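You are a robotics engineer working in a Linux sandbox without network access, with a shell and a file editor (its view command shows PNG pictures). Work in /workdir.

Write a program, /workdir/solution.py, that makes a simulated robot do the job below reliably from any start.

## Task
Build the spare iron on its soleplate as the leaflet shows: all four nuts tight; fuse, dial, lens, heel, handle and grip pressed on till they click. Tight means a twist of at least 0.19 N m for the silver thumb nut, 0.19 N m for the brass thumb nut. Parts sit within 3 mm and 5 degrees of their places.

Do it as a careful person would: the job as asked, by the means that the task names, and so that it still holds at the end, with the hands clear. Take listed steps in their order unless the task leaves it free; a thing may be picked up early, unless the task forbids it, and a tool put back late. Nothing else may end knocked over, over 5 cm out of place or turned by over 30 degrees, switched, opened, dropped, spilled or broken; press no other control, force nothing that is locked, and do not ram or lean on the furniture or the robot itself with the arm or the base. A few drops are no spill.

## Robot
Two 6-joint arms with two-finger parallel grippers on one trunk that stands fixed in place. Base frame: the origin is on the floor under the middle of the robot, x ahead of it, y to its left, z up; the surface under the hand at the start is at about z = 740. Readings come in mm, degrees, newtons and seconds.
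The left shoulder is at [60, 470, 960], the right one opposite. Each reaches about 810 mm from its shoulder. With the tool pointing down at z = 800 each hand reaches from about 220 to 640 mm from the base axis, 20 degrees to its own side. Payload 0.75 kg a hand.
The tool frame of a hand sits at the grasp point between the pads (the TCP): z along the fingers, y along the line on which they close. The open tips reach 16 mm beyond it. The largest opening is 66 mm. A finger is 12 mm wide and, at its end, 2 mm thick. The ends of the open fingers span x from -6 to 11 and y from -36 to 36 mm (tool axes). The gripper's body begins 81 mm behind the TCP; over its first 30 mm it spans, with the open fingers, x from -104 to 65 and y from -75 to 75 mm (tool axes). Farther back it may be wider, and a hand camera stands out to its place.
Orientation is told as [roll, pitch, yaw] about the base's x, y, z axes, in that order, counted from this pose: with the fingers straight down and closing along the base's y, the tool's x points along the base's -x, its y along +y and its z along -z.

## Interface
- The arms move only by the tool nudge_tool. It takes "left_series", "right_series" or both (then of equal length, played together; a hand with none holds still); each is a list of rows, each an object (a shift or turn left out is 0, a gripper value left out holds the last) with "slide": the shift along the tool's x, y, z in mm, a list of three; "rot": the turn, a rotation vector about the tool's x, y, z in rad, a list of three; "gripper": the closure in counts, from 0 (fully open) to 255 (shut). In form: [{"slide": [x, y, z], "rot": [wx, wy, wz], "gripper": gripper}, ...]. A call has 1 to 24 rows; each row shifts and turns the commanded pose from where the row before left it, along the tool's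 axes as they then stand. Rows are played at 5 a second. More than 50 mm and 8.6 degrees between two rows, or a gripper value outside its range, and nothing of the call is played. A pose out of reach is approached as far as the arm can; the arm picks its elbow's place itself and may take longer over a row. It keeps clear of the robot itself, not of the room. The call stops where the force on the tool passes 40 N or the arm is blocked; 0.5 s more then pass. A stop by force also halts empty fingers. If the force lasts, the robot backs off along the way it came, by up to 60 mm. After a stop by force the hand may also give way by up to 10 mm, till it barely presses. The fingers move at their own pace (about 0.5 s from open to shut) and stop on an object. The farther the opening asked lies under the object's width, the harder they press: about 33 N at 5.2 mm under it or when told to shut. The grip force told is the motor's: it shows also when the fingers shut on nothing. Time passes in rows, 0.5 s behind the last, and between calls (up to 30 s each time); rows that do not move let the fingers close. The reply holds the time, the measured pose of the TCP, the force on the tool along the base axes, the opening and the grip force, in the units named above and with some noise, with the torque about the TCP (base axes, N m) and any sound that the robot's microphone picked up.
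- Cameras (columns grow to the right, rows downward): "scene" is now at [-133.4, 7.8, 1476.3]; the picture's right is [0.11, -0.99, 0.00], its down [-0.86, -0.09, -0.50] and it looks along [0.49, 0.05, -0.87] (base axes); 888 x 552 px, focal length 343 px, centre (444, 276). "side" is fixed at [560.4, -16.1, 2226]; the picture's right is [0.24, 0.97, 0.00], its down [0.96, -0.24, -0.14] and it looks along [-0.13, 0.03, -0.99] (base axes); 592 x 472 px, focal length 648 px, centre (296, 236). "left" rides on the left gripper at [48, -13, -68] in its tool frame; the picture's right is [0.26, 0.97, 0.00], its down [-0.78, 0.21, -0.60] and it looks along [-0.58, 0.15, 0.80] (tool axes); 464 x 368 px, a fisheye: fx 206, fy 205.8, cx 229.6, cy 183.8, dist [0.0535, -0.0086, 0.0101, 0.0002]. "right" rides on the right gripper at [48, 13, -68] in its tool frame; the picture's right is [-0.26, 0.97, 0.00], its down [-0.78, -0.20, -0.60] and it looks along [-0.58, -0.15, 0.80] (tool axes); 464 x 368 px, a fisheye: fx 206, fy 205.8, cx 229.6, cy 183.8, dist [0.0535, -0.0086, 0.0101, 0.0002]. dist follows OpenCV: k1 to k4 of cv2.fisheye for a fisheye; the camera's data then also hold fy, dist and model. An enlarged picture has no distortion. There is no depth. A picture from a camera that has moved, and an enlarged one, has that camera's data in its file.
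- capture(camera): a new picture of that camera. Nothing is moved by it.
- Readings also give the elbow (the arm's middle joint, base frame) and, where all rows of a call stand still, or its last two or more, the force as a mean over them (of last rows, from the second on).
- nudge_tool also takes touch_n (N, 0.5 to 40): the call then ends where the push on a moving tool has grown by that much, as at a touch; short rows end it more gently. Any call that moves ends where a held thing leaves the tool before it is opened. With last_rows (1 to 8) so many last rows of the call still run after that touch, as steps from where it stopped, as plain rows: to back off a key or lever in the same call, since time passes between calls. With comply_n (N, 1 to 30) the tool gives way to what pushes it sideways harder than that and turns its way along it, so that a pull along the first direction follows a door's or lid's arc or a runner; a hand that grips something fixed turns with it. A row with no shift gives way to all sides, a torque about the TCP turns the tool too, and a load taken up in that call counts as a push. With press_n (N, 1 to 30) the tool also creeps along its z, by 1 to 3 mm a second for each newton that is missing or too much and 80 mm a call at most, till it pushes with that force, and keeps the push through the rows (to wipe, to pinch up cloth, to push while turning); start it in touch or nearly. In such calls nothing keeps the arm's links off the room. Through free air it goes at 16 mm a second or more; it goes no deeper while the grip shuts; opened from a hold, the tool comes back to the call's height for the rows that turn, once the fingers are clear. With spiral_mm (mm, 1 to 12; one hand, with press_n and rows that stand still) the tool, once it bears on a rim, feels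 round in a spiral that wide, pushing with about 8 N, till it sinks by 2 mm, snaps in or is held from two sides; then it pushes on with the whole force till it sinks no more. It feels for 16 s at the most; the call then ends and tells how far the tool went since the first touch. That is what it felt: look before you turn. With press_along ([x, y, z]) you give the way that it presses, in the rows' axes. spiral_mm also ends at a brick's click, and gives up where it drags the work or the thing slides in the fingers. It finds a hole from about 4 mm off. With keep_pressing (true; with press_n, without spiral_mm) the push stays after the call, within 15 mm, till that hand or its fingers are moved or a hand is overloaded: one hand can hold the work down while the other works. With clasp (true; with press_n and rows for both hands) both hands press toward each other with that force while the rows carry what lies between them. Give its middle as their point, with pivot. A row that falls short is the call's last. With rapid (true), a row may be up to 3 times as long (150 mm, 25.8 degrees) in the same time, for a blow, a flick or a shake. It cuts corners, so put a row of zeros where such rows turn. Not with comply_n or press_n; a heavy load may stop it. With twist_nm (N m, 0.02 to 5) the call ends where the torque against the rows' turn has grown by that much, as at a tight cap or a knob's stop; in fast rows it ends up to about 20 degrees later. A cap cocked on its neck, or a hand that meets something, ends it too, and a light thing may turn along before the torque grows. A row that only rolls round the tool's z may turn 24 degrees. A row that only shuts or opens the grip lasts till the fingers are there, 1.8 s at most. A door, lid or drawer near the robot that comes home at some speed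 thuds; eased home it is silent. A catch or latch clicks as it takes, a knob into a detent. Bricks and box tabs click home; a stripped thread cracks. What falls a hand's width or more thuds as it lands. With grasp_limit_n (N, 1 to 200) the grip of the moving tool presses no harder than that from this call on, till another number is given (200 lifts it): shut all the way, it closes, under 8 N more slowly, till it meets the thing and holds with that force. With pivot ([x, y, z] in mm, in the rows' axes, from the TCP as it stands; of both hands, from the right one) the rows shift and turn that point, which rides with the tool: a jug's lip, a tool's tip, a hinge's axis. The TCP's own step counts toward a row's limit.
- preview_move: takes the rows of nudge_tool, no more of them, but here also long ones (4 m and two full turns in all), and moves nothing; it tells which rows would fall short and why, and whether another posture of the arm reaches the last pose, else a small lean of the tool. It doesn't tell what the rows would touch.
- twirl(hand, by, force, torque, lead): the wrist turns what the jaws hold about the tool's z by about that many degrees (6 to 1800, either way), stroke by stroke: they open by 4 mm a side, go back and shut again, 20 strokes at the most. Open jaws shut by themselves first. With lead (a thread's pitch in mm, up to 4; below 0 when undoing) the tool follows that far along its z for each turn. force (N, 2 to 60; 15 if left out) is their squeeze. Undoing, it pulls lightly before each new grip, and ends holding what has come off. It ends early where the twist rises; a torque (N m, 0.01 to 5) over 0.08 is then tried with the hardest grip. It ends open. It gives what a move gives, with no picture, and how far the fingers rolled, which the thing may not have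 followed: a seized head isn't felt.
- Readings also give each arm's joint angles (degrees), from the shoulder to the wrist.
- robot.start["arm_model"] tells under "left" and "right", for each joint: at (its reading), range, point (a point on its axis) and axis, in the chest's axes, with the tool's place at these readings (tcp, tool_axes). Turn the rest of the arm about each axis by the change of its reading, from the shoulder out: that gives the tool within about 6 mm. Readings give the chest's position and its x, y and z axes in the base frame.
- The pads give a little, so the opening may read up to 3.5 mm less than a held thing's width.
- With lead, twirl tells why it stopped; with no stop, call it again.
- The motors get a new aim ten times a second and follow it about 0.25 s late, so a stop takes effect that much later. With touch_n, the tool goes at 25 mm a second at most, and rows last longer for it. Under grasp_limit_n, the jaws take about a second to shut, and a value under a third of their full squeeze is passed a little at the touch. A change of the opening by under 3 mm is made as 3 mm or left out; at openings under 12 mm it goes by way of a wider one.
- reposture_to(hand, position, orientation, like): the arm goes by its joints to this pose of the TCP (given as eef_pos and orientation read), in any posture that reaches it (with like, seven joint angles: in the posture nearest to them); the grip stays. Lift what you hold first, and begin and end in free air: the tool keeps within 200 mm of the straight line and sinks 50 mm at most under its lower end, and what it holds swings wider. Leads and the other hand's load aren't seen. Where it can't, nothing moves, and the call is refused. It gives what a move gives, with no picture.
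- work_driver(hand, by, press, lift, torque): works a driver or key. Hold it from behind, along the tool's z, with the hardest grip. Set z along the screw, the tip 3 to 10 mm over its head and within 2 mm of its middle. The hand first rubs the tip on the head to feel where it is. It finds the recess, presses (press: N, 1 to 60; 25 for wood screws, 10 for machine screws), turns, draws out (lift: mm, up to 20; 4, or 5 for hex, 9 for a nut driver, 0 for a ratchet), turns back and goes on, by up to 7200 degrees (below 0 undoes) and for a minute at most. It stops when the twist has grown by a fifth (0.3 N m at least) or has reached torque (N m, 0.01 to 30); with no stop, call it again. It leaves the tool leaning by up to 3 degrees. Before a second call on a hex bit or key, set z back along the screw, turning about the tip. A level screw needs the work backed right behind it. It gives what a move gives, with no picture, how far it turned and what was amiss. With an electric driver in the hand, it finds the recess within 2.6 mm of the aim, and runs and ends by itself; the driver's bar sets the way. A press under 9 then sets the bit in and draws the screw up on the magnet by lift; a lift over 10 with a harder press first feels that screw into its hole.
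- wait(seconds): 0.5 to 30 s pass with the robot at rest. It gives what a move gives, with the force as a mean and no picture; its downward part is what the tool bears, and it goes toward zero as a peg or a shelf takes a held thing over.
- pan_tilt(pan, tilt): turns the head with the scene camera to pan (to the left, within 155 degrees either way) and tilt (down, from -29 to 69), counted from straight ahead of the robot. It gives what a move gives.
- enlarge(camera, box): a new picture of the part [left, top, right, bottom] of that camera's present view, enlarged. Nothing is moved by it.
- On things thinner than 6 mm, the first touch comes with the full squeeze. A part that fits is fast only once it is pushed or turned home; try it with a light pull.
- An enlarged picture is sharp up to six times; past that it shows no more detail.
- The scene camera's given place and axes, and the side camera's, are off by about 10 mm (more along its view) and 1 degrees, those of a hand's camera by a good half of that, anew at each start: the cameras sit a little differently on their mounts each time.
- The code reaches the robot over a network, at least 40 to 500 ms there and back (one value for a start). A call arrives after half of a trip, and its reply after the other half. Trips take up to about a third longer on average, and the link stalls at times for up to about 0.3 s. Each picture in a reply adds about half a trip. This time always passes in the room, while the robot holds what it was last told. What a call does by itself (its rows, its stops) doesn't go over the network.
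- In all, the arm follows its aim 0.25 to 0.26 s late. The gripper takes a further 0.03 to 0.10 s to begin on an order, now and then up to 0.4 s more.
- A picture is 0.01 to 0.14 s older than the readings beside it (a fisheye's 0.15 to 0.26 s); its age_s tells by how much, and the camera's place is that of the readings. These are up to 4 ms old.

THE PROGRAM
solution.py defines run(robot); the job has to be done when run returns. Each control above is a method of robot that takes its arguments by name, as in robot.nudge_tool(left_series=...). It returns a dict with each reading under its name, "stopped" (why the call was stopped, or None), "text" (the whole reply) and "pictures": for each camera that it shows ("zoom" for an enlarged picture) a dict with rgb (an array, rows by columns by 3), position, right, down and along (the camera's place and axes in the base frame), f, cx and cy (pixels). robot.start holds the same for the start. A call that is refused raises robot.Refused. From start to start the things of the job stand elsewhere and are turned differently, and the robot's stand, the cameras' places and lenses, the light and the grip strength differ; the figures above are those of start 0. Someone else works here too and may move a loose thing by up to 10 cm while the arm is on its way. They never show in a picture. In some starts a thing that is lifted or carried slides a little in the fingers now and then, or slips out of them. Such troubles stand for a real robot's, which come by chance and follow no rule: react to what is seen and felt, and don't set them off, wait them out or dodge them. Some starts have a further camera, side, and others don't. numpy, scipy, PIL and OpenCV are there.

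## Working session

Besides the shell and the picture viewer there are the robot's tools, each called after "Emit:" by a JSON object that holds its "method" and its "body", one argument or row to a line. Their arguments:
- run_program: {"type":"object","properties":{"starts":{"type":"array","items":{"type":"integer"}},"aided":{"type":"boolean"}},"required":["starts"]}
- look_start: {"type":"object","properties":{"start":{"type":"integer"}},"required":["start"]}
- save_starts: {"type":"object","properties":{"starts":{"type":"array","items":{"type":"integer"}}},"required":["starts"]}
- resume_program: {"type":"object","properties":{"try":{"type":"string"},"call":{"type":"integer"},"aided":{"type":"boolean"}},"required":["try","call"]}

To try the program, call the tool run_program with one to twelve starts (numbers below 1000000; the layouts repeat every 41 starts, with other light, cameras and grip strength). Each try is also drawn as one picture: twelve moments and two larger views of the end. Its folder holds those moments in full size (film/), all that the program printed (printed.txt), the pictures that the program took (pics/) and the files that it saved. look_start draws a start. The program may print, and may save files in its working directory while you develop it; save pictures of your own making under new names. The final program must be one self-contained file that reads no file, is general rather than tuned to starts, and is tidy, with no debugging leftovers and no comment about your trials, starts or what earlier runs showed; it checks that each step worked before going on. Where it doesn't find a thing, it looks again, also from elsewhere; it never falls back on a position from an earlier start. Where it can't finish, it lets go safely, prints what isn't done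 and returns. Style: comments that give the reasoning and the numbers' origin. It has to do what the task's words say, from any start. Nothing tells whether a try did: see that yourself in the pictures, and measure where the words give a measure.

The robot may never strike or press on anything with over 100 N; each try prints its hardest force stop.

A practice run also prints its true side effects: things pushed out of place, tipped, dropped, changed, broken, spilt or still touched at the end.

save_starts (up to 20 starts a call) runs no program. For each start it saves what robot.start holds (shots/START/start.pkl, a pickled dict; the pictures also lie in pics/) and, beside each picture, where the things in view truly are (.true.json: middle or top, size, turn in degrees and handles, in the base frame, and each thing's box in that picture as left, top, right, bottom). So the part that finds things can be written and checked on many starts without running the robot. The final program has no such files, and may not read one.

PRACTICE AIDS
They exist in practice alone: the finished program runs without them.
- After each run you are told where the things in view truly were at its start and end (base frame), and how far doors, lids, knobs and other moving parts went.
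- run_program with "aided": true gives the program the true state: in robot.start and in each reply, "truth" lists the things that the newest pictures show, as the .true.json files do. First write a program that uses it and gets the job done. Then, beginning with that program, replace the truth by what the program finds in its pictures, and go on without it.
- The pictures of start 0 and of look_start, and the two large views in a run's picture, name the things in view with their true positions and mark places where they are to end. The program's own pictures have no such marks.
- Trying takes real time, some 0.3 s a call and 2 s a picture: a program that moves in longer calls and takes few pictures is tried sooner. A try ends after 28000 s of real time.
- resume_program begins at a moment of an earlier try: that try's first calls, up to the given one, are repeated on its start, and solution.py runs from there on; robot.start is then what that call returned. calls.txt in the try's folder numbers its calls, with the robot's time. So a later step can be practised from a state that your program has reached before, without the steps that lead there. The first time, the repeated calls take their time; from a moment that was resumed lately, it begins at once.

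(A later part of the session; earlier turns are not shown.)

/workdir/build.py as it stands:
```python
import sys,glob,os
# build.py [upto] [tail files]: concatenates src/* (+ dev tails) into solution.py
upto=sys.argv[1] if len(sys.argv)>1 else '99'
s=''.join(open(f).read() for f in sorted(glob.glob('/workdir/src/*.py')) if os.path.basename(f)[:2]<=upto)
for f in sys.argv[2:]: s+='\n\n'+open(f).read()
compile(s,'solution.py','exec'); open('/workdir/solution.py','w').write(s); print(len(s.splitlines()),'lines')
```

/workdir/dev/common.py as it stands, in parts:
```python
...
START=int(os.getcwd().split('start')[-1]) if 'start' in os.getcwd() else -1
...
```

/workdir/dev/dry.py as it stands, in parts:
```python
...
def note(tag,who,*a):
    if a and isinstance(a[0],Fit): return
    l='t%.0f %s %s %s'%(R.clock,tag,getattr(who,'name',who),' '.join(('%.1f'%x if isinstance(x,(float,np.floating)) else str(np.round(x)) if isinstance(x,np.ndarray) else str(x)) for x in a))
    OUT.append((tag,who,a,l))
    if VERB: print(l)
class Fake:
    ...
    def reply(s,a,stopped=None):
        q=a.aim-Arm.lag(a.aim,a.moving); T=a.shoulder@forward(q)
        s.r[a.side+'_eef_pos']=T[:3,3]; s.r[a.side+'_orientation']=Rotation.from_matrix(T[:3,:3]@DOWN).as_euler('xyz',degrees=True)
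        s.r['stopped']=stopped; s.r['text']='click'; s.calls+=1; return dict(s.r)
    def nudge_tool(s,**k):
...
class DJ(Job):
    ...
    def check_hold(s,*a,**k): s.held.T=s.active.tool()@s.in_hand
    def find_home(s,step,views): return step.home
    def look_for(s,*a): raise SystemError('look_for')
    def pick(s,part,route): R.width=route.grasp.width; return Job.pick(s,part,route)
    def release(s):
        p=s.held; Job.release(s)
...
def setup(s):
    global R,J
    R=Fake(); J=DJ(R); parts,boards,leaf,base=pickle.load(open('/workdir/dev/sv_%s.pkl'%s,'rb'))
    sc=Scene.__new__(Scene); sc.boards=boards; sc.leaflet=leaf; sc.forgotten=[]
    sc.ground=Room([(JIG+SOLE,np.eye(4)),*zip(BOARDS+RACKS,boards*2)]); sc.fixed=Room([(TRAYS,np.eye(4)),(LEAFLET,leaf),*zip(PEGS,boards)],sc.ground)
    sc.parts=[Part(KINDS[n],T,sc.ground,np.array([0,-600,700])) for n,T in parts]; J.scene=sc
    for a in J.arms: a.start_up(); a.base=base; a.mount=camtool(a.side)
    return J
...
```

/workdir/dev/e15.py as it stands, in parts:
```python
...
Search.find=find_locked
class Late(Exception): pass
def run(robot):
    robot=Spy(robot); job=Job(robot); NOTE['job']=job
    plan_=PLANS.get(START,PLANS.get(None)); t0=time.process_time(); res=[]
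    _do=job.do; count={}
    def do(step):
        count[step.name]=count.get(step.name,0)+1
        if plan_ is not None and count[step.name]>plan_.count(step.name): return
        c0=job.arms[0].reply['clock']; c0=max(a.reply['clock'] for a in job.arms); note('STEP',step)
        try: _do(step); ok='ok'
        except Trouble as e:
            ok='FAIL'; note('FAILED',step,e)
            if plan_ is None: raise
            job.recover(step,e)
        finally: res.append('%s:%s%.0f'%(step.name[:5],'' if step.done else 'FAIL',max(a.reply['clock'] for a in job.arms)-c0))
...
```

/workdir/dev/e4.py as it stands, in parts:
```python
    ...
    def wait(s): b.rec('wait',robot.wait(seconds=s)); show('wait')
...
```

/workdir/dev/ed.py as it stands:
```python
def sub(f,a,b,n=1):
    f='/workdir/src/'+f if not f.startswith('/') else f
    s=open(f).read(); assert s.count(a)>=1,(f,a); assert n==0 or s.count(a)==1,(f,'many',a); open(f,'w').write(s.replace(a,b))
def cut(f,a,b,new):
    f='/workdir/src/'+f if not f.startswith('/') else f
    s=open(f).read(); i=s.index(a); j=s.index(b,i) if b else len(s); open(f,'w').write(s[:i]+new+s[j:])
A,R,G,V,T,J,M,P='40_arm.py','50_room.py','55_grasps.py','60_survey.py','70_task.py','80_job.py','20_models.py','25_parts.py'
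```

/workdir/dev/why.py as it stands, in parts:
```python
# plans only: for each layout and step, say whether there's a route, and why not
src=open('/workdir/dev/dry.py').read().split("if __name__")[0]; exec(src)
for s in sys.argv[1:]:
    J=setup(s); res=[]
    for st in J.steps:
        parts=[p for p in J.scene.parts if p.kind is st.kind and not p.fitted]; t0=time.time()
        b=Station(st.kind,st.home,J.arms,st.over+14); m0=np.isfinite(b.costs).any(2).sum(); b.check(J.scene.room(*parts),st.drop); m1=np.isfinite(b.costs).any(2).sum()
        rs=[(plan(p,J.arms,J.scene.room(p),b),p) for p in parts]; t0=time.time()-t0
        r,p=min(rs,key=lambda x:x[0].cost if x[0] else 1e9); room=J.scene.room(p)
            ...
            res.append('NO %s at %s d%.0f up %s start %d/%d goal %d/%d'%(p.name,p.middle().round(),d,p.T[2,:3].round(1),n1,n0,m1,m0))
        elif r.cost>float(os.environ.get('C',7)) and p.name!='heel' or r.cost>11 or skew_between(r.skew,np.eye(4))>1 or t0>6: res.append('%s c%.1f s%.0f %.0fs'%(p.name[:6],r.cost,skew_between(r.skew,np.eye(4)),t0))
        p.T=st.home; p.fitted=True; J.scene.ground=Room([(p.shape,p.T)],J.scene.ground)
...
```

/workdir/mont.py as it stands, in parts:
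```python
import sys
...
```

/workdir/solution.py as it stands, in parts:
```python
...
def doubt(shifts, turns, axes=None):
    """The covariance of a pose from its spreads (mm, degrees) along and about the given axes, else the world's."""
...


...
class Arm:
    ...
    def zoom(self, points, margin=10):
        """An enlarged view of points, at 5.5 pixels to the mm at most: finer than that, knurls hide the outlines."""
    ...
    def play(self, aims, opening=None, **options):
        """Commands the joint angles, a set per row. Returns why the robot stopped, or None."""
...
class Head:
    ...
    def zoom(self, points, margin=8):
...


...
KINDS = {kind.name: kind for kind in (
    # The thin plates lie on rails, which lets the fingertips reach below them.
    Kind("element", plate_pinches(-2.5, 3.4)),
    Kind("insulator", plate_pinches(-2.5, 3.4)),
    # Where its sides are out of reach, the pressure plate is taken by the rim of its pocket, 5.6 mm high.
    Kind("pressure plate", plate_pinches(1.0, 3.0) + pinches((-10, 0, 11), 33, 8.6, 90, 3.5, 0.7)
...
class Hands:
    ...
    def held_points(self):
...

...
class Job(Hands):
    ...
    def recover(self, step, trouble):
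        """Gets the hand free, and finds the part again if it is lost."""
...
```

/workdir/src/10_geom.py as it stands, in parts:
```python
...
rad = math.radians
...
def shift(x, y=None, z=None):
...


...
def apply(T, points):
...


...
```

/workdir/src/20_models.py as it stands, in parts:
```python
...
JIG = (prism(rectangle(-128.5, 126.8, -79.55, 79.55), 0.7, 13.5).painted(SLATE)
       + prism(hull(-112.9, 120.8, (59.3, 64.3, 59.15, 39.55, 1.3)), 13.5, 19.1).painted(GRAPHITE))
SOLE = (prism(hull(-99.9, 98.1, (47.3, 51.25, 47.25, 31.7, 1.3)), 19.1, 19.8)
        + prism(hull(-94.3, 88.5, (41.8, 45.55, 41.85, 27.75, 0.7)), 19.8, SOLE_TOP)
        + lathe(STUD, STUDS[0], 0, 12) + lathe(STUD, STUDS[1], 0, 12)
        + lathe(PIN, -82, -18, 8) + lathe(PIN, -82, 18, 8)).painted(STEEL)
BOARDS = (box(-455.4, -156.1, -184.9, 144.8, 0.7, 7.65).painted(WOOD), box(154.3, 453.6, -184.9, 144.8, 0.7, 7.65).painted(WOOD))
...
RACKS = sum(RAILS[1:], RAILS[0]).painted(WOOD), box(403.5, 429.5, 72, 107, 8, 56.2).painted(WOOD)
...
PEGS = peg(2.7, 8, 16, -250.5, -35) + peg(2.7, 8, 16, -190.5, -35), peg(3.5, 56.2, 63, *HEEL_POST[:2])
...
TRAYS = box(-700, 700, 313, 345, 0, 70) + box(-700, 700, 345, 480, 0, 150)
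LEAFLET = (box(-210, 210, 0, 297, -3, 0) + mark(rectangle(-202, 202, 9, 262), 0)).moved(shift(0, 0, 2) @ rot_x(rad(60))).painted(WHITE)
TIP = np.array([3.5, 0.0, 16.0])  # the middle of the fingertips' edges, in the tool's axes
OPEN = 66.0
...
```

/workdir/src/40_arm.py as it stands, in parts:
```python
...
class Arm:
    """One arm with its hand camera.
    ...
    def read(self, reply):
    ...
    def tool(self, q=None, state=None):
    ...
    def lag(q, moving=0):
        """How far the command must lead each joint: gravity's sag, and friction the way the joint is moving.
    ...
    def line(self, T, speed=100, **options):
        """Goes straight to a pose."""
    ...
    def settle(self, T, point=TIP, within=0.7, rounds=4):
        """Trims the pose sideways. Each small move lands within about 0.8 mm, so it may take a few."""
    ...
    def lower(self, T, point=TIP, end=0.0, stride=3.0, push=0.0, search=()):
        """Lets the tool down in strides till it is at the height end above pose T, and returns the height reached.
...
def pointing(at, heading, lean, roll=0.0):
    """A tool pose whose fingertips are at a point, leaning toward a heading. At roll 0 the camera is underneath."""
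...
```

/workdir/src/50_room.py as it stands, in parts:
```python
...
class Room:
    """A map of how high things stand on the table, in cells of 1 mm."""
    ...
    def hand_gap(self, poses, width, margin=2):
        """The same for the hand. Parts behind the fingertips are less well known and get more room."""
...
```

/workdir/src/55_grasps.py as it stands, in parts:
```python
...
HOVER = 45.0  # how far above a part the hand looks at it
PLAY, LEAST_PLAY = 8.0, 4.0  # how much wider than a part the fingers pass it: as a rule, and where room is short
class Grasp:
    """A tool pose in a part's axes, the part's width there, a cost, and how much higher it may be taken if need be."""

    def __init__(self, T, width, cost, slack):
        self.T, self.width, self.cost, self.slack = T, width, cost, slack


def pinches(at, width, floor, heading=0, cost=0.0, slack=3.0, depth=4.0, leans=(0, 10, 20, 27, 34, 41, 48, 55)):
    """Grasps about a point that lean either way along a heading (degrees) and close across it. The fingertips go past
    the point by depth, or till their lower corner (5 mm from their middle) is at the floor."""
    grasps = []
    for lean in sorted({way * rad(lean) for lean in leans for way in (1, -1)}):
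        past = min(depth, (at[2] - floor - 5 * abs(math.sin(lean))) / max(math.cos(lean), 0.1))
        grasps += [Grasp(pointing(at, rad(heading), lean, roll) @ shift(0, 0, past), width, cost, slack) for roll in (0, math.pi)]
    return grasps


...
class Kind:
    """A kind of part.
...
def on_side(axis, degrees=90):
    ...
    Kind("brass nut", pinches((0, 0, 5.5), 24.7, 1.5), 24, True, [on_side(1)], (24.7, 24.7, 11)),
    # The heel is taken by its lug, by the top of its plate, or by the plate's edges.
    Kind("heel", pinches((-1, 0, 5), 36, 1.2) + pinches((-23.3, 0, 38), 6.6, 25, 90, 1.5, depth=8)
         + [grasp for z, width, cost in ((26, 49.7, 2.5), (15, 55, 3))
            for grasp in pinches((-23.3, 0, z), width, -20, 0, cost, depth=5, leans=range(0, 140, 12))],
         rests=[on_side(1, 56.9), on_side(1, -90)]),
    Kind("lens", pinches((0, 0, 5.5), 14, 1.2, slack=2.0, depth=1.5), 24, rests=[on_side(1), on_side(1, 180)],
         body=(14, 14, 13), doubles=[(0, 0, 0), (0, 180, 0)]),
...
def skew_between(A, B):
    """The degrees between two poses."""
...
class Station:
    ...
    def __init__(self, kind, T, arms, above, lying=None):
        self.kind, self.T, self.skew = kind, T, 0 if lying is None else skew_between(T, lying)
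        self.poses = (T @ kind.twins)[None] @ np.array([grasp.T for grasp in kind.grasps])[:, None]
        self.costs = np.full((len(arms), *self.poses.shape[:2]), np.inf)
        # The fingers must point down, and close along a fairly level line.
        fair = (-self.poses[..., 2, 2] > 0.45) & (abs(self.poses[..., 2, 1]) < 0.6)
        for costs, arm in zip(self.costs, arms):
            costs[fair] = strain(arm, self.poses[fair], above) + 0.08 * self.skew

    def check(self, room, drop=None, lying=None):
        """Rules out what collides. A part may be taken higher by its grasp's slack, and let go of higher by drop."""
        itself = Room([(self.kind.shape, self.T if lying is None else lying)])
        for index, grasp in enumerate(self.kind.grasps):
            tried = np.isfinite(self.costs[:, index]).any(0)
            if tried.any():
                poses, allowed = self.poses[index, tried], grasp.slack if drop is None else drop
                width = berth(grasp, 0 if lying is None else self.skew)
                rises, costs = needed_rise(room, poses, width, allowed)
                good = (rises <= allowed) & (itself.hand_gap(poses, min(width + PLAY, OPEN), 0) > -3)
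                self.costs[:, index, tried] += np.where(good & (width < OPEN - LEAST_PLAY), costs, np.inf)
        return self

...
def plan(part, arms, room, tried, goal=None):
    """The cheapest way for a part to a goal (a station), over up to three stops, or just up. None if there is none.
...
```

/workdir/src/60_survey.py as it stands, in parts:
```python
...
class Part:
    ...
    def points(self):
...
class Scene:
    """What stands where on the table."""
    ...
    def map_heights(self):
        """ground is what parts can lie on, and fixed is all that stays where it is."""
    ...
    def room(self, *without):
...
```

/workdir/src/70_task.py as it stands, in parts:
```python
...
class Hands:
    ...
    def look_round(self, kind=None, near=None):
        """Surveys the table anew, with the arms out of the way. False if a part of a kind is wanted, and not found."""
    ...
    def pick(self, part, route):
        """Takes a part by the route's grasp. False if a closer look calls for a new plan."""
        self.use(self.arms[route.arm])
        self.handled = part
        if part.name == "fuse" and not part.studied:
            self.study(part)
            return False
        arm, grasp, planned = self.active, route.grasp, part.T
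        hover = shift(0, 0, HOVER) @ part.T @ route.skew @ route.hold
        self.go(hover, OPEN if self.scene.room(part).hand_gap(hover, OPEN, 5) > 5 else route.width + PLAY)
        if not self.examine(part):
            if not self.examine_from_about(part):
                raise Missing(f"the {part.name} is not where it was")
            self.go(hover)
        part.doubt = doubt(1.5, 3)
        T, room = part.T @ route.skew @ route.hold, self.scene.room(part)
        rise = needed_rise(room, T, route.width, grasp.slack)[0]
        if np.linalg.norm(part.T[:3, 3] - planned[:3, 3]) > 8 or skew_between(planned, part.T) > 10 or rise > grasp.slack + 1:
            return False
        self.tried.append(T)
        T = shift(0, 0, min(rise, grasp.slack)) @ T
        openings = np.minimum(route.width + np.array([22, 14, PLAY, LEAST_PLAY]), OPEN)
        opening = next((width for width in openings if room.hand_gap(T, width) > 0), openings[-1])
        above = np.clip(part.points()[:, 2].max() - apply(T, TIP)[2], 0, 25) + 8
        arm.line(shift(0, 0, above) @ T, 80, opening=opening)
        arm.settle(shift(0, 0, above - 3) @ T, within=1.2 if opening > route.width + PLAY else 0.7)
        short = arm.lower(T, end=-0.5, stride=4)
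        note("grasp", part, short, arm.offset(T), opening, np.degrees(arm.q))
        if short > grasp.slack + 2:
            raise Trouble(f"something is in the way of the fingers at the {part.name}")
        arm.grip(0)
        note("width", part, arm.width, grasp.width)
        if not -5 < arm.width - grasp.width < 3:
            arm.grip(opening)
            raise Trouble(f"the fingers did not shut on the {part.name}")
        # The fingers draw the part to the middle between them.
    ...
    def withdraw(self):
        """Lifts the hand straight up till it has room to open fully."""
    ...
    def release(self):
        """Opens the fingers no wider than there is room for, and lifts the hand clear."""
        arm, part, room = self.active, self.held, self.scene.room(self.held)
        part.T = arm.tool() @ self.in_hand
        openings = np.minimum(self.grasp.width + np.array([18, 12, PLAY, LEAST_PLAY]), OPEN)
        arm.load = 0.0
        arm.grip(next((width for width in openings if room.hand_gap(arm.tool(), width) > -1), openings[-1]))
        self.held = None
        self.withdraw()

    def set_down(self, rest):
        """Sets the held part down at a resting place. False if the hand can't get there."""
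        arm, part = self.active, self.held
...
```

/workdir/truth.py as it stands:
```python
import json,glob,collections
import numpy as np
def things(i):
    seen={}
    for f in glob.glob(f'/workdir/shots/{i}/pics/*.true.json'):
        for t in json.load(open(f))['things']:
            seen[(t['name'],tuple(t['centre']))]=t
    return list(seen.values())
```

```bash
cd /workdir; cat src/20_models.py; cut -c1-220 src/25_parts.py; cat dev/d4.py
```

```text
# ---------------------------------------------------------------------------------------------------------------------
# The bench, the parts and the hand. Sizes were measured by fitting these shapes to enlarged pictures.
# ---------------------------------------------------------------------------------------------------------------------

# A paint is its chroma (see chroma()), how far that may stray, and its darkest and brightest grey level.
BLACK = (0.0, 0.0, 0.15, 0, 75)
STEEL = (0.0, 0.0, 0.07, 25, 255)
WOOD = (0.18, -0.28, 0.07, 35, 255)
SLATE = (-0.085, 0.125, 0.05, 20, 170)
GRAPHITE = (-0.03, 0.06, 0.07, 0, 130)
CHARCOAL = (-0.01, 0.08, 0.12, 0, 90)
WHITE = (0.0, 0.0, 0.13, 35, 255)
SILVER = (-0.01, 0.02, 0.13, 30, 255)
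CREAM = (0.055, -0.135, 0.1, 35, 255)
BROWN = (0.45, -0.4, 0.13, 20, 255)
BRASS = (0.33, -0.72, 0.2, 25, 255)
ORANGE = (0.9, -0.55, 0.25, 25, 255)
RED = (1.5, -0.05, 0.35, 15, 255)
BLUE = (-0.3, 0.85, 0.3, 10, 255)
TEAL = (-1.05, 0.03, 0.35, 10, 255)

# The bench's axes: the origin lies on the table under the jig's middle, x points to the iron's nose, z up.
TABLE_Z = 740.0
BOARD_TOP, SOLE_TOP = 8.0, 25.8
STUDS = (-50.0, 30.0)
STUD_TOP = 84.2
STUD = [(3.9, SOLE_TOP), (3.9, 48.8), (2.85, 50.3), (2.85, 82.7), (1.75, STUD_TOP)]
PIN = [(2.35, SOLE_TOP), (2.35, 33.2), (1.35, 35.2)]
# The boards' and the jig's edges are rounded, and seem to lie 0.4 mm inside them.
JIG = (prism(rectangle(-128.5, 126.8, -79.55, 79.55), 0.7, 13.5).painted(SLATE)
       + prism(hull(-112.9, 120.8, (59.3, 64.3, 59.15, 39.55, 1.3)), 13.5, 19.1).painted(GRAPHITE))
SOLE = (prism(hull(-99.9, 98.1, (47.3, 51.25, 47.25, 31.7, 1.3)), 19.1, 19.8)
        + prism(hull(-94.3, 88.5, (41.8, 45.55, 41.85, 27.75, 0.7)), 19.8, SOLE_TOP)
        + lathe(STUD, STUDS[0], 0, 12) + lathe(STUD, STUDS[1], 0, 12)
        + lathe(PIN, -82, -18, 8) + lathe(PIN, -82, 18, 8)).painted(STEEL)
BOARDS = (box(-455.4, -156.1, -184.9, 144.8, 0.7, 7.65).painted(WOOD), box(154.3, 453.6, -184.9, 144.8, 0.7, 7.65).painted(WOOD))
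STAND = JIG + SOLE
BENCH = STAND + BOARDS[0] + BOARDS[1]
# What stands on the boards: rails for the grip and the plates, and the heel's post; pegs for the spacers and the heel.
RAILS = [box(x - 4, x + 4, y - half, y + half, 8, 16) for x in (-390.7, -325.3)
         for y, half in ((-155.5, 16), (-78.5, 23.5), (9, 23.5), (96, 23.5))]
RACKS = sum(RAILS[1:], RAILS[0]).painted(WOOD), box(403.5, 429.5, 72, 107, 8, 56.2).painted(WOOD)
HEEL_POST = np.array([419.2, 89.4, 56.2])
PEGS = peg(2.7, 8, 16, -250.5, -35) + peg(2.7, 8, 16, -190.5, -35), peg(3.5, 56.2, 63, *HEEL_POST[:2])
TABLE = (-600, 600, -232, 313)
# Behind the table's free part stand trays of cloths, and between them an A3 leaflet leans back by 30 degrees.
TRAYS = box(-700, 700, 313, 345, 0, 70) + box(-700, 700, 345, 480, 0, 150)
LEAFLET = (box(-210, 210, 0, 297, -3, 0) + mark(rectangle(-202, 202, 9, 262), 0)).moved(shift(0, 0, 2) @ rot_x(rad(60))).painted(WHITE)

TIP = np.array([3.5, 0.0, 16.0])  # the middle of the fingertips' edges, in the tool's axes
OPEN = 66.0


def finger(way):
    """The finger on one side of the shut hand: a tapered blade, the roll on the camera's side and the slide's block."""
    def span(inner, outer):
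        return sorted((way * inner, way * outer))

    blade = loft(*(ring(rectangle(-1.7 - 0.355 * back, 8.4 + 0.19 * back, *span(0.1 * back, thick)), TIP[2] - back)
                   for back, thick in ((71.7, 25), (51, 22.7), (26, 12), (0, 1.1))), crease=60)
    roll = prism(circle(9.6, 16.8, 50.1, 16), *span(6.3, 25)).moved(rot_x(rad(-90)))
    return (blade + roll + prism(rectangle(-18.7, 18.7, *span(6.8, 25)), -76, -55.7)).painted(BLACK)


FINGERS = finger(1), finger(-1)


def fingers(width):
    return FINGERS[0].moved(shift(0, width / 2, 0)) + FINGERS[1].moved(shift(0, -width / 2, 0))


def boat(rear, tip, half_width):
    return hull(rear, tip, np.array([0.922, 1, 0.921, 0.615, 0.02]) * half_width)


def plate(thickness):
    holes = (STUDS[0], 0), (STUDS[1], 0)
    return (prism(hull(-67, 69.8, (27.9, 28.3, 27.2, 20.3, 1.2)), 0, thickness)
            + rims(4.6, thickness, *holes) + rims(4.6, 0, *holes, facing=-1))


def bored(radius, height, bore):
    return lathe([(radius, 0), (radius, height)]) + rims(bore, height, (0, 0)) + rims(bore, 0, (0, 0), facing=-1)


def bar(inset=0.0):
    """The outline that the handle and the grip share."""
    nose = [(49.3 - inset - (16.2 - inset) * (1 - math.sin(a)), (16.2 - inset) * math.cos(a))
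            for a in np.radians([0, 23, 46, 69, 88])]
    return mirrored([(-103.1 + inset, 11 - inset), (-101.1 + inset, 15 - inset), (-96.1 + inset, 17 - inset),
                     (-60, 17.35 - inset), (-23, 15.35 - inset), (10, 16.3 - inset), *nose])


POCKET = rectangle(-26.5, 6.5, -19.3, 19.3), rectangle(-23.5, 3.5, -16.6, 16.6)
RIDGE = hull(-99.7, 82.9, (25, 26, 25.8, 24.1, 17.2, 0.5))
LEG = [(18.7, 0), (18.2, 13), (16.2, 20), (14.5, 28), (15.5, 42.6)]
SCREWS = rims(2.8, 9.4, (-7, -9), (-7, 0), (-7, 9)).moved(rot_y(rad(90)))
SHAPES = {
    "element": plate(4).painted(BROWN),
    "insulator": plate(4).painted(WHITE),
    "pressure plate": (plate(8) + loft(ring(POCKET[0], 8), ring(POCKET[0], 13.6), ring(POCKET[1], 13.6),
                                       ring(POCKET[1], 8), tube=True)).painted(CHARCOAL),
    "silver nut": bored(12.35, 11, 4.3).painted(SILVER),
    "terminal block": ((box(-9, 9, -24, 24, 0, 14) + rims(3, 14, (0, -18), (0, 18))
                        + rims(3, 0, (0, -18), (0, 18), facing=-1)).painted(WHITE)
                       + (peg(2, 14, 19.7, 0, -6, 0.8) + peg(2, 14, 19.7, 0, 6, 0.8)
                          + SCREWS + SCREWS.moved(rot_z(math.pi))).painted(BRASS)),
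    "thermostat": (box(-12.8, 12.8, -15.9, 15.9, 0, 15.8).painted(BLUE) + prism(circle(5.4, n=12), 15.8, 18).painted(SILVER)
                   + peg(3, 18, 41).painted(BRASS)),
    "spacer": bored(8, 17, 3.5).painted(WHITE),
    "fuse": (box(-6.85, 6.85, -11.85, 11.85, 0.1, 13.9) + rims(2.5, 0, (0, -6), (0, 6), facing=-1)).painted(RED),
    "skirt": loft(ring(boat(-101.5, 100, 52.2), 0), ring(boat(-101.1, 100.3, 51.7), 12.5), ring(boat(-99.7, 95.9, 50.45), 25),
                  ring(boat(-95.7, 89.1, 46.45), 25), ring(boat(-95.4, 89.8, 46.6), 0), tube=True).painted(TEAL),
    "hood": (loft(ring(boat(-100.7, 95.7, 50), 0), ring(boat(-100, 90.4, 45.2), 8), ring(boat(-99.8, 87, 37), 12.4),
                  ring(boat(-99.6, 82.8, 26), 13.2), crease=50) + prism(RIDGE, 13.2, 29)
             + rims(3.55, 29, (STUDS[0], 0), (STUDS[1], 0)) + rims(4.65, 29, (-10, 0))
             + peg(4, 29, 38, -85.1) + peg(2.5, 29, 35.5, 62.3)).painted(CREAM),
    "brass nut": bored(12.35, 11, 3.3).painted(BRASS),
    "heel": (prism(mirrored([(-47.5, 45.1), (-35.2, 46.7), (15.5, 27.3), (43.3, 20.8), (49.6, 14.7)]), 20, 26.6)
             .moved(rot_y(rad(-90))) + box(-20, 11, -18, 18, 0, 9) + rims(4.5, 9, (0, 0))
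             + rims(4.5, 0, (0, 0), facing=-1)).painted(TEAL),
    "lens": (lathe([(7, 0), (7, 8), (5.6, 11.9), (3.2, 13)], n=20, crease=50) + rims(3, 0, (0, 0), facing=-1)).painted(ORANGE),
    "dial": (lathe([(19.7, 0), (19.7, 12)], n=32) + rims(2, 12, (10.8, 0)) + rims(3.4, 0, (0, 0), facing=-1)
             + rims(1.1, 12, (0, -10.8), (-9.4, 0), (-12.2, 0), (-2.9, 10.8), (0, 10.8), (2.9, 10.8))).painted(CREAM),
    "handle": (prism(bar(), 42.6, 50.2) + lathe(LEG, STUDS[0], 0, 16, crease=50) + lathe(LEG, STUDS[1], 0, 16, crease=50)
               + peg(2.9, 50.2, 55.4, -66.1) + peg(2.9, 50.2, 55.4, 18.9)).painted(CREAM),
    "grip": loft(ring(bar(-0.15), 0), ring(bar(0.1), 5.2), ring(bar(3.9), 10), ring(bar(10), 12), crease=55).painted(TEAL),
}
# Holes and dots (a pose whose z faces out, and a radius) by which to tell poses whose outlines are alike.
SPOTS = {"fuse": [(shift(0, y, 0) @ rot_x(math.pi), 2.5) for y in (-6, 6)],
         "lens": [(rot_x(math.pi), 3)],
         "dial": [(shift(x, y, 12), 1.1) for x, y in ((0, -10.8), (-9.4, 0), (-12.2, 0), (-2.9, 10.8), (0, 10.8), (2.9, 10.8))]}
exec(open('/workdir/dev/dv.py').read())
from truth import things
import resource
NAMES={'brown heating element':'element','white insulating plate':'insulator','black pressure plate':'pressure plate','white spacer':'spacer','blue thermostat':'thermostat','white terminal block':'terminal block','teal skirt':'skirt','cream hood':'hood','silver thumb nut':'silver nut','red fuse':'fuse','brass thumb nut':'brass nut','heat dial':'dial','orange lamp lens':'lens'}
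ORDER=[('skirt',1),('grip',1),('heel',1),('element',1),('pressure plate',1),('insulator',1),('handle',1),('hood',1),('thermostat',1),('fuse',1),('lens',1),('brass nut',2),('dial',1),('terminal block',1),('silver nut',2),('spacer',2)]
class FakeHead:
    def __init__(s,L):
        s.wide=L[0]['v']; s.base=L[0]['base']; s.tiles=[e['v'] for e in L if e['tag'].startswith('tile')]
        for v in s.tiles: v.T=s.wide.T
    def find_bench(s): pass
def logof(s):
    return [os.path.basename(os.path.dirname(f)) for f in sorted(glob.glob('/workdir/runs/0*_start%s/log.pkl'%s)) if os.path.basename(os.path.dirname(f))>='011' and os.path.getsize(f)>2e6][0]
def offline(s,kinds=None):
    L=loadlog(logof(s)); h=FakeHead(L)
    class S(Scene):
        def overview(s,low,high): s.view=plan_view(h.tiles,low,high); return s.view
    return S(h,[KINDS[n] for n,c in ORDER for _ in range(c)] if kinds is None else kinds)
def compare(s,sc):
    th=things(int(s)%41); out=[]
    # bench->base from the truth by least squares
    P=[(p,apply(inv(sc.head.base),p.middle())) for p in sc.parts]
    pairs=[]
    for t in th:
        c=[(np.linalg.norm(m-t['centre']),i) for i,(p,m) in enumerate(P) if p.name==NAMES[t['name']]]
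        if c: pairs.append((t,*P[min(c)[1]]))
    A=np.array([m for t,p,m in pairs]); B=np.array([t['centre'] for t,p,m in pairs]); w=np.ones(len(A),bool)
    for lim in (40,15,6,4):
        a=(A[:,0]+1j*A[:,1]); b=(B[:,0]+1j*B[:,1]); r=((b[w]-b[w].mean())*np.conj(a[w]-a[w].mean())).sum(); r/=abs(r); c=(a-a[w].mean())*r+b[w].mean(); w=abs(c-b)<max(lim,np.median(abs(c-b))*1.5)
    off=np.degrees(np.angle(r))
    for (t,p,m),cc in zip(pairs,c):
        d=np.array([cc.real,cc.imag,m[2]])-t['centre']; tilt=np.degrees(np.arccos(np.clip(p.T[2,2],-1,1))); dt=tilt-t['tilt']
        if len(p.kind.twins)==48: dt=min(tilt,180-tilt)-min(t['tilt'],180-t['tilt'])
        yaw=np.degrees(np.arctan2(p.T[1,0],p.T[0,0]))-90; per=360 if len(p.kind.twins)==1 else 180
        dy=0 if p.kind.round or t['tilt']>60 else (yaw-t['yaw']+per/2)%per-per/2
        if np.linalg.norm(d)>4.5 or abs(dt)>7 or abs(dy)>6: out.append('%s d%s tilt %.0f/%d dyaw %.0f'%(p.name,d.round(),tilt,t['tilt'],dy))
    return off.round(1),out
if __name__=='__main__':
  for s in sys.argv[1:]:
    t=time.time(); sc=offline(s)
    print('start',s,'%.0fs'%(time.time()-t),resource.getrusage(0).ru_maxrss//1024,'MISSING' if sc.unseen else '',[k.name for k in sc.unseen],'low:',' '.join('%s %.2f/%.2f'%(p.name[:5],p.found.support,p.fill) for p in sc.parts if p.found.support<.57 or p.fill<.5),*compare(s,sc),flush=True)
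    img=draw(sc.view,[(p.shape,p.T) for p in sc.parts]+[(LEAFLET,sc.leaflet)]+list(zip(RACKS,sc.boards)),count=700); img=draw(sc.view,[(sc.bench,np.eye(4))],sc.screens(),img=img,color=(255,0,0),count=3000)
    Image.fromarray(img).save('/workdir/pics/sv_%s.png'%s)
    pickle.dump(([(p.name,p.T) for p in sc.parts],sc.boards,sc.leaflet,sc.head.base),open('/workdir/dev/sv_%s.pkl'%s,'wb'))
```

```bash
cd /workdir; export OMP_NUM_THREADS=1 OPENBLAS_NUM_THREADS=1
python3 - <<'E'
exec(open('dev/ed.py').read())
D='/workdir/dev/dry.py'
sub(D,"def look_for(s,*a): raise SystemError('look_for')","def look_round(s,kind=None,near=None):\n        if kind: raise SystemError('look_for')\n        return True")
sub(D,"s.r['text']='click'","s.r['text']='snap'")
sub(D,"sc=Scene.__new__(Scene); sc.boards=boards; sc.leaflet=leaf; sc.forgotten=[]\n    sc.ground=Room([(JIG+SOLE,np.eye(4)),*zip(BOARDS+RACKS,boards*2)]); sc.fixed=Room([(TRAYS,np.eye(4)),(LEAFLET,leaf),*zip(PEGS,boards)],sc.ground)","sc=J.scene; sc.boards=boards; sc.leaflet=leaf; sc.map_heights()")
sub(D,"q=a.aim-Arm.lag(a.aim,a.moving);","q=a.aim-Arm.lag(a.aim,a.moving);")
sub('/workdir/dev/why.py',"plan(p,J.arms,J.scene.room(p),b)","plan(p,J.arms,J.scene.room(p),[],b)")
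E
timeout 550 python3 dev/dry.py 0 1 3 8 13 2>&1 | tail -30
```

```text
0 jig [480.  39.] 1659s 668 calls cpu 21: pressu x2; silver l180/0; silver l125/20; brass  l180/0; brass  r125/34; heel x2 c3.0
1 jig [480.  89.] 1649s 670 calls cpu 23: silver l180/0; silver l180/0; skirt x2; hood x2; brass  l180/0; brass  l180/0; heel x2 c3.0
3 jig [480.  39.] 1623s 650 calls cpu 17: silver l180/0; silver l125/20; brass  l180/0; brass  r125/34; heel x2 c3.0
8 jig [480. -61.] 1692s 657 calls cpu 14: pressu x2; silver l120/34; silver r180/0; brass  r135/27; brass  r180/0
13 jig [480.  39.] 1640s 655 calls cpu 20: silver l180/0; silver l125/20; brass  l180/0; brass  r125/34; heel x2 c3.0
```

```bash
cd /workdir; export OMP_NUM_THREADS=1 OPENBLAS_NUM_THREADS=1
for s in 13 8 1; do echo == $s; grep -n "heel" runs/023_start$s/notes.txt | cut -c1-170 | head -24; done
python3 - <<'E'
exec(open('/workdir/dev/dv.py').read())
for s in range(40):
    parts,boards,leaf,base=pickle.load(open('/workdir/dev/sv_%s.pkl'%s,'rb'))
    T=[T for n,T in parts if n=='heel'][0]; sh=[apply(base,(60,470*w,960)) for w in (1,-1)]
    if T[2,3]<50 or abs(math.degrees(math.atan2(T[1,0],T[0,0])))>8 and abs(abs(math.degrees(math.atan2(T[1,0],T[0,0])))-180)>8 or s==0:
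        top=apply(T,(-23,0,40)); d=T[:3,2] if T[2,3]<50 else T[:3,0]
        print(s,'at',T[:3,3].round(),'top',top.round(),'up',T[2,:3].round(2),'head %.0f'%math.degrees(math.atan2(d[1],d[0])),'to R shoulder %.0f d%.0f'%(math.degrees(math.atan2(*(sh[1]-top)[1::-1])),np.hypot(*(sh[1]-top)[:2])))
E
```

```text
== 13
185:#548 t756 l STEP heel 
186:#548 t756 l route heel 9.0 1 86 [ -86.6 -165.     9.2]
187:#553 t771 r examine heel [66] sup 0.70 n402 step [0.2 1.4 0.1] [-0.2 -0.5  0.5]
188:#565 t782 r grasp heel -0.9 [-0.6  0.1 -0.9] 66.0 [ 20.1  47.7  61.9 -19.4  79.5 115.8]
189:#566 t784 r width heel 0.0 49.7
190:#567 t785 r TROUBLE heel the fingers did not shut on the heel
191:#570 t0 - found heel [418.2 133.3  56.2] [ 0. -0.  1.] 0.7
192:#570 t0 - route heel 9.5 1 83 [ -86.6 -165.     9.2]
194:#574 t803 r examine heel [67] sup 0.62 n515 step [ 2.1 -0.3 -0.8] [-0.1  0.2  0.1]
195:#585 t813 r grasp heel -1.7 [-0.2 -0.5 -1.7] 66.0 [  9.9  52.9  49.1   3.1  78.3 -67.8]
196:#586 t815 r width heel 56.0 49.7
197:#587 t816 r TROUBLE heel the fingers did not shut on the heel
198:#590 t0 - found heel [418.3 133.7  56.2] [ 0. -0.  1.] 0.7
199:#590 t0 - route heel 9.5 1 83 [ -86.6 -165.     9.2]
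201:#594 t833 r examine heel [68] sup 0.64 n511 step [ 1.8 -0.6 -1.2] [-0.1  0.7  0.1]
202:#606 t844 r grasp heel -0.4 [-0.2  0.4 -0.4] 66.0 [  9.7  52.7  49.2   3.5  78.  -67.6]
203:#607 t846 r width heel 56.0 49.7
204:#608 t847 r TROUBLE heel the fingers did not shut on the heel
== 8
174:#606 t0 - STEP heel 
175:#606 t0 - route heel 0.7 1 6 False
176:#610 t677 r examine heel [41] sup 0.55 n510 step [ 0.5  1.6 -1.4] [-0.6 -0.6  0.7]
177:#621 t688 r grasp heel -0.4 [ 0.6  1.3 -0.4] 58.0 [-13.1  49.5  66.7  31.6  78.2  65.1]
178:#622 t689 r width heel 35.4 36
179:#624 t691 r hold heel [42] sup 0.47 n275 step [ 1.3 -0.3  1.2] [-0.1  0.3  0.4]
180:#628 t697 r hold heel [43] sup 0.49 n546 step [ 0.   0.  -0.5] [-0.2  0.   0. ]
181:#633 t701 r hold heel [44] sup 0.53 n551 step [ 0.1  0.  -0.4] [ 0.  -0.5 -0.1]
182:#633 t701 r guide heel [45] sup 0.00 n1 step [0. 0. 0.] [0. 0. 0.]
183:#641 t712 r entry heel 6.2 9.0 [0.6 0.5 6.2] 0.0
184:#644 t715 r seat heel -1.0 0.0 [ 0.4  1.2 -1. ]
187:#651 t720 r examine heel [46] sup 0.19 n523 step [ 3.   1.2 -3.9] [-0.2 10.2 -0.7]
188:#655 t727 r examine heel [47] sup 0.18 n505 step [ 1.  -3.9 -6.6] [0.9 0.3 0.8]
189:#659 t731 r examine heel [48] sup 0.03 n522 step [-0.3 -0.2  0.1] [0.  0.2 0. ]
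190:#663 t736 r examine heel [49] sup 0.07 n482 step [-1.   0.7  2. ] [-0.3  0.9 -1.4]
191:#667 t740 r examine heel [50] sup 0.06 n523 step [ 0.4 -0.6 -1.3] [ 0.5 -0.5 -0.4]
192:#667 t740 r TROUBLE heel the heel is not on its place
193:#670 t0 - found heel [103.  -65.2  32.4] [1. 0. 0.] 0.6
194:#670 t0 - route heel 5.0 1 0 [ 521.  -110.    26.6]
195:#674 t753 r examine heel [51] sup 0.70 n581 step [-0.1  0.2  0.9] [-0.2  0.4 -0.2]
196:#681 t761 r grasp heel -2.3 [-0.3  0.1 -2.3] 58.0 [ 50.4  57.   55.2 -23.5  96.9 143.8]
197:#682 t762 r width heel 35.4 36
198:#684 t764 r hold heel [52] sup 0.57 n252 step [ 0.2 -0.2 -0. ] [-0.4  1.4 -0.3]
199:#688 t769 r hold heel [53] sup 0.61 n510 step [-0.1  0.1 -1.9] [ 0.   3.5 -0.1]
== 1
66:#252 t0 - STEP heel 
67:#252 t0 - route heel 9.0 1 86 [  60.6 -168.3    9.2]
68:#256 t358 r examine heel [17] sup 0.64 n394 step [ 0.8  1.5 -0.7] [-0.  -0.1  0.3]
69:#269 t371 r grasp heel -0.1 [-0.3  0.4 -0.1] 66.0 [ 26.3  53.1  51.8 -22.8  86.1 119.2]
70:#271 t373 r TROUBLE heel the part slipped out of the fingers
71:#273 t0 - found heel [411.7  90.7  65.1] [0. 0. 1.] 0.7
72:#273 t0 - route heel 9.0 1 86 [  60.6 -168.3    9.2]
74:#277 t389 r examine heel [18] sup 0.62 n386 step [ 4.   9.4 -7.2] [-0.2 -0.4  0.5]
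75:#277 t389 r route heel 9.0 1 86 [  60.6 -168.3    9.2]
76:#281 t398 r examine heel [19] sup 0.59 n404 step [-0.3  0.4 -3.9] [-1.   4.7 -0.1]
77:#291 t409 r grasp heel -0.4 [-0.7 -0.4 -0.4] 66.0 [ 24.5  47.3  62.1 -21.8  74.5 104.9]
78:#292 t411 r width heel 56.4 49.7
79:#293 t412 r TROUBLE heel the fingers did not shut on the heel
80:#296 t0 - found heel [411.6  91.1  65. ] [0. 0. 1.] 0.6
81:#296 t0 - route heel 9.0 1 86 [  60.6 -168.3    9.2]
83:#300 t429 r examine heel [20] sup 0.61 n395 step [ 0.8  9.  -9.3] [-0.4  0.1  0.4]
84:#300 t429 r route heel 9.0 1 86 [  60.6 -168.3    9.2]
85:#304 t438 r examine heel [21] sup 0.64 n394 step [-0.1  0.5 -1. ] [0.3 0.4 0. ]
86:#315 t449 r grasp heel -0.6 [-0.6  1.  -0.6] 66.0 [ 26.3  48.8  60.3 -25.5  76.4 107.5]
87:#316 t451 r width heel 0.0 49.7
88:#317 t452 r TROUBLE heel the fingers did not shut on the heel
89:#320 t0 - found heel [413.6  89.6  77. ] [0. 0. 1.] 0.7
90:#320 t0 - route heel 9.0 1 86 [  60.6 -168.3    9.2]
92:#324 t470 r examine heel [22] sup 0.44 n369 step [  3.3  20.  -14.3] [-1.8 -2.  -0.4]
0 at [418.  89.  56.] top [394.  89.  96.] up [0.01 0.   1.  ] head -1 to R shoulder -77 d522
3 at [379. 237.  10.] top [378. 259.  51.] up [-0.85  0.03  0.53] head 95 to R shoulder -79 d691
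7 at [295. 254.   9.] top [285. 273.  50.] up [-0.85  0.    0.53] head 118 to R shoulder -64 d764
11 at [298. 278.  10.] top [301. 300.  50.] up [-0.86 -0.    0.51] head 81 to R shoulder -86 d772
12 at [361. 282.  10.] top [360. 304.  50.] up [-0.85 -0.02  0.52] head 89 to R shoulder -78 d739
16 at [313. 273.  10.] top [315. 295.  50.] up [-0.86 -0.02  0.52] head 85 to R shoulder -75 d742
19 at [297. 203.   9.] top [292. 183.  50.] up [-0.84 -0.    0.55] head -103 to R shoulder -79 d614
22 at [349. 212.  10.] top [350. 234.  50.] up [-0.85 -0.01  0.52] head 86 to R shoulder -81 d713
29 at [461. 116.  15.] top [481. 102.  54.] up [-0.85 -0.21  0.48] head -49 to R shoulder -92 d522
34 at [355. 256.  10.] top [339. 271.  50.] up [-0.84  0.01  0.54] head 139 to R shoulder -76 d711
36 at [283. 216.  10.] top [263. 210.  51.] up [-0.83  0.    0.55] head -164 to R shoulder -73 d660
```

```bash
cd /workdir; export OMP_NUM_THREADS=1 OPENBLAS_NUM_THREADS=1
python3 - <<'E'
exec(open('dev/ed.py').read())
sub(G,'''    """A tool pose in a part's axes, the part's width there, a cost, and how much higher it may be taken if need be."""

    def __init__(self, T, width, cost, slack):
        self.T, self.width, self.cost, self.slack = T, width, cost, slack


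def pinches(at, width, floor, heading=0, cost=0.0, slack=3.0, depth=4.0, leans=(0, 10, 20, 27, 34, 41, 48, 55)):''','''    """A tool pose in a part's axes, the part's width there, a cost, and how much higher it may be taken if need be.
    The fingers come straight down, but where one has to get under the part they slide the last so many mm lengthwise."""

    def __init__(self, T, width, cost, slack, slide=0.0):
        self.T, self.width, self.cost, self.slack, self.slide = T, width, cost, slack, slide


def pinches(at, width, floor, heading=0, cost=0.0, slack=3.0, depth=4.0, leans=(0, 10, 20, 27, 34, 41, 48, 55), slide=0.0):''')
sub(G,'''        grasps += [Grasp(pointing(at, rad(heading), lean, roll) @ shift(0, 0, past), width, cost, slack) for roll in (0, math.pi)]''',
'''        grasps += [Grasp(pointing(at, rad(heading), lean, roll) @ shift(0, 0, past), width, cost, slack, slide)
                   for roll in (0, math.pi)]''')
cut(G,'''    # The heel is taken by its lug''','''    Kind("lens"''','''    # The heel is taken by its lug, by the top of its plate, or by the plate's edges.
    Kind("heel", pinches((-1, 0, 5), 36, 1.2) + pinches((-23.3, 0, 40), 6.6, 25, 90, 1.0, depth=7, slide=25)
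         + pinches((-23.3, 0, 32), 53, -20, 0, 9, depth=9, leans=range(72, 140, 8)),
         rests=[on_side(1, 56.9), on_side(1, -90)]),
''')
sub(G,'''        # The fingers must point down, and close along a fairly level line.
        fair = (-self.poses[..., 2, 2] > 0.45) & (abs(self.poses[..., 2, 1]) < 0.6)
''','''        # The fingers must point down and, unless one slides under the part, close along a fairly level line.
        sliding = np.array([[grasp.slide > 0] for grasp in kind.grasps])
        fair = (-self.poses[..., 2, 2] > 0.45) & (sliding | (abs(self.poses[..., 2, 1]) < 0.6))
''')
sub(G,'''(itself.hand_gap(poses, min(width + PLAY, OPEN), 0) > -3)''','''(itself.hand_gap(poses @ shift(0, 0, -grasp.slide), min(width + PLAY, OPEN), 0) > -3)''')
sub(T,'''        above = np.clip(part.points()[:, 2].max() - apply(T, TIP)[2], 0, 25) + 8
        arm.line(shift(0, 0, above) @ T, 80, opening=opening)
        arm.settle(shift(0, 0, above - 3) @ T, within=1.2 if opening > route.width + PLAY else 0.7)
        short = arm.lower(T, end=-0.5, stride=4)
''','''        before = T @ shift(0, 0, -grasp.slide)
        above = np.clip(part.points()[:, 2].max() - apply(before, TIP)[2], 0, 25) + 8
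        arm.line(shift(0, 0, above) @ before, 80, opening=opening)
        arm.settle(shift(0, 0, above - 3) @ before, within=1.2 if opening > route.width + PLAY else 0.7)
        short = arm.lower(before, end=-0.5, stride=4)
        if grasp.slide and short < grasp.slack + 2:
            arm.line(T, 40)
            arm.settle(T)
''')
sub(T,"hover = shift(0, 0, HOVER) @ part.T @ route.skew @ route.hold\n","hover = shift(0, 0, HOVER) @ part.T @ route.skew @ route.hold @ shift(0, 0, -grasp.slide)\n")
sub(T,'''        self.held = None
        self.withdraw()
''','''        self.held = None
        if self.grasp.slide:
            arm.line(arm.tool() @ shift(0, 0, -self.grasp.slide), 60)
        self.withdraw()
''')
sub('/workdir/dev/why.py',"for st in J.steps:\n","for st in J.steps:\n        if os.environ.get('K') and st.name!=os.environ['K']:\n            p=[p for p in J.scene.parts if p.kind is st.kind and not p.fitted][0]; p.T=st.home; p.fitted=True; J.scene.ground=Room([(p.shape,p.T)],J.scene.ground); continue\n")
sub('/workdir/dev/why.py',"elif r.cost>float(os.environ.get('C',7)) and p.name!='heel' or r.cost>11 or skew_between(r.skew,np.eye(4))>1 or t0>6: res.append('%s c%.1f s%.0f %.0fs'%(p.name[:6],r.cost,skew_between(r.skew,np.eye(4)),t0))","elif r.cost>float(os.environ.get('C',7)) or skew_between(r.skew,np.eye(4))>1 or t0>6: res.append('%s c%.1f g%d s%.0f %.0fs'%(p.name[:6],r.cost,p.kind.grasps.index(r.grasp),skew_between(r.skew,np.eye(4)),t0))")
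E
K=heel C=0 timeout 550 python3 dev/why.py $(seq 0 39) 2>&1 | tr '\n' '|'
```

```text
0 heel c6.9 g44 s0 3s|1 heel c6.9 g44 s0 3s|2 heel c7.1 g44 s0 3s|3 heel c14.9 g84 s0 2s|4 heel c7.0 g47 s0 2s|5 heel c6.9 g44 s0 3s|6 heel c6.9 g44 s0 3s|7 NO heel at [297. 251.  17.] d739 up [-0.8  0.   0.5] start 0/0 goal 33/50|8 heel c0.5 g8 s0 0s|9 heel c7.1 g44 s0 2s|10 heel c7.1 g44 s0 1s|11 NO heel at [297. 275.  17.] d747 up [-0.9 -0.   0.5] start 0/0 goal 19/29|12 heel c16.5 g89 s0 2s|13 heel c6.9 g44 s0 2s|14 heel c7.1 g44 s0 3s|15 heel c7.0 g46 s0 2s|16 heel c17.7 g89 s15 2s|17 heel c6.9 g44 s0 3s|18 heel c7.0 g46 s0 2s|19 heel c8.1 g44 s0 1s|20 heel c7.0 g46 s0 2s|21 heel c7.1 g44 s0 2s|22 heel c15.7 g85 s0 1s|23 heel c7.0 g46 s0 2s|24 heel c7.1 g44 s0 2s|25 heel c7.1 g44 s0 3s|26 heel c7.1 g44 s0 3s|27 heel c5.4 g2 s0 2s|28 heel c7.1 g44 s0 2s|29 heel c8.0 g46 s0 2s|30 heel c6.2 g2 s0 3s|31 heel c6.9 g44 s0 3s|32 heel c5.4 g2 s0 2s|33 heel c7.1 g44 s0 2s|34 heel c17.0 g87 s15 2s|35 heel c7.3 g49 s0 1s|36 heel c9.5 g38 s15 2s|37 heel c7.1 g44 s0 2s|38 heel c0.5 g8 s0 0s|39 heel c7.1 g44 s0 2s|
```

```bash
cd /workdir; export OMP_NUM_THREADS=1 OPENBLAS_NUM_THREADS=1
cat > dev/plans.py <<'E'
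E,I,P,S,B,T,SP,F,SK,H,BR,HE,L,D,HA,G='element','insulator','pressure plate','silver nut','terminal block','thermostat','spacer','fuse','skirt','hood','brass nut','heel','lens','dial','handle','grip'
LIMIT=900
def edge_test(job):
    kind=KINDS['heel']; all_=kind.grasps; kind.grasps=[g for g in all_ if g.width>50]; _grip=Arm.grip
    try:
        for limit in (6,15,200,6):
            Arm.grip=lambda s,o,**k: _grip(s,o,**({'grasp_limit_n':limit} if o==0 else {}))
            step=[s for s in job.steps if s.name=='heel'][0]
            try:
                for _ in range(3):
                    part=[p for p in job.scene.parts if p.name=='heel'][0]
                    route=plan(part,job.arms,job.scene.room(part),[],None)
                    note('EDGE',limit,route and kind.grasps.index(route.grasp))
                    if route is None: return
                    if job.pick(part,route): break
                else: continue
                arm=job.active
                for _ in range(3): arm.read(job.robot.wait(seconds=1.5)); note('EDGE width',limit,arm.width,arm.reply[arm.side+'_finger_force'])
                job.check_hold([arm.zoom(job.held_points())],firm=False)
                goal=shift(0,0,-30)@arm.tool(); arm.line(shift(0,0,8)@goal); arm.lower(goal); job.release(); part.doubt=doubt(3,6)
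            except Trouble as e:
                note('EDGE trouble',limit,e); job.recover(step,e)
    finally:
        kind.grasps=all_; Arm.grip=_grip
        for a in job.arms: a.play([a.aim],grasp_limit_n=200)
PLANS={3:[edge_test,SK,H,HE,L],12:[edge_test,SK,H,HE,L],22:[edge_test,SK,H,HA,G],34:[edge_test,SK,H,HE,L],19:[SK,H,HE,L,HA,G],0:[SK,H,BR,BR,HA,G],8:[SK,H,BR,HE,L,HA,G],2:[E,I,P,T,B,SP,F,SK,H,HE],24:[B,SK,H,HE,L,HA,G],35:[E,I,P,T,SK,H,HE,D,HA,G]}
E
python3 - <<'E'
exec(open('dev/ed.py').read())
F='/workdir/dev/e15.py'
sub(F,"        count[step.name]=count.get(step.name,0)+1\n","        if not count:\n            for f in plan_ or ():\n                if callable(f): f(job)\n        count[step.name]=count.get(step.name,0)+1\n")
sub(F,"class Late(Exception): pass\n","""class Late(Exception): pass
_play=Arm.play; PLAY_LOG=open('play.txt','w') if START>=0 else None
def play_logged(s,aims,opening=None,**k):
    try: return _play(s,aims,opening,**k)
    finally:
        PLAY_LOG.write(' '.join(['%d %d %d'%(s.robot.n,s.way,len(aims))]+['%.5f'%x for x in (*aims[-1],*s.q,*s.moving,s.load,*s.reply[s.side+'_force'],*s.reply[s.side+'_torque'],s.width)])+'\\n'); PLAY_LOG.flush()
Arm.play=play_logged
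""")
E
python3 build.py 99 dev/common.py dev/note.py dev/plans.py dev/e15.py; python3 -c "
import ast,sys
exec(open('solution.py').read()); print('ok')"; timeout 300 python3 dev/dry.py 0 19 3
```

```text
2599 lines
ok
0 jig [480.  39.] 1658s 661 calls cpu 18: pressu x2; silver l180/0; silver l125/20; brass  l180/0; brass  r125/34; heel x2
19 jig [480. -61.] 1696s 659 calls cpu 15: silver l120/34; silver r180/0; brass  r135/27; brass  r180/0; heel x2
3 jig [480.  39.] 1625s 648 calls cpu 15: silver l180/0; silver l125/20; brass  l180/0; brass  r125/34; heel x2
```

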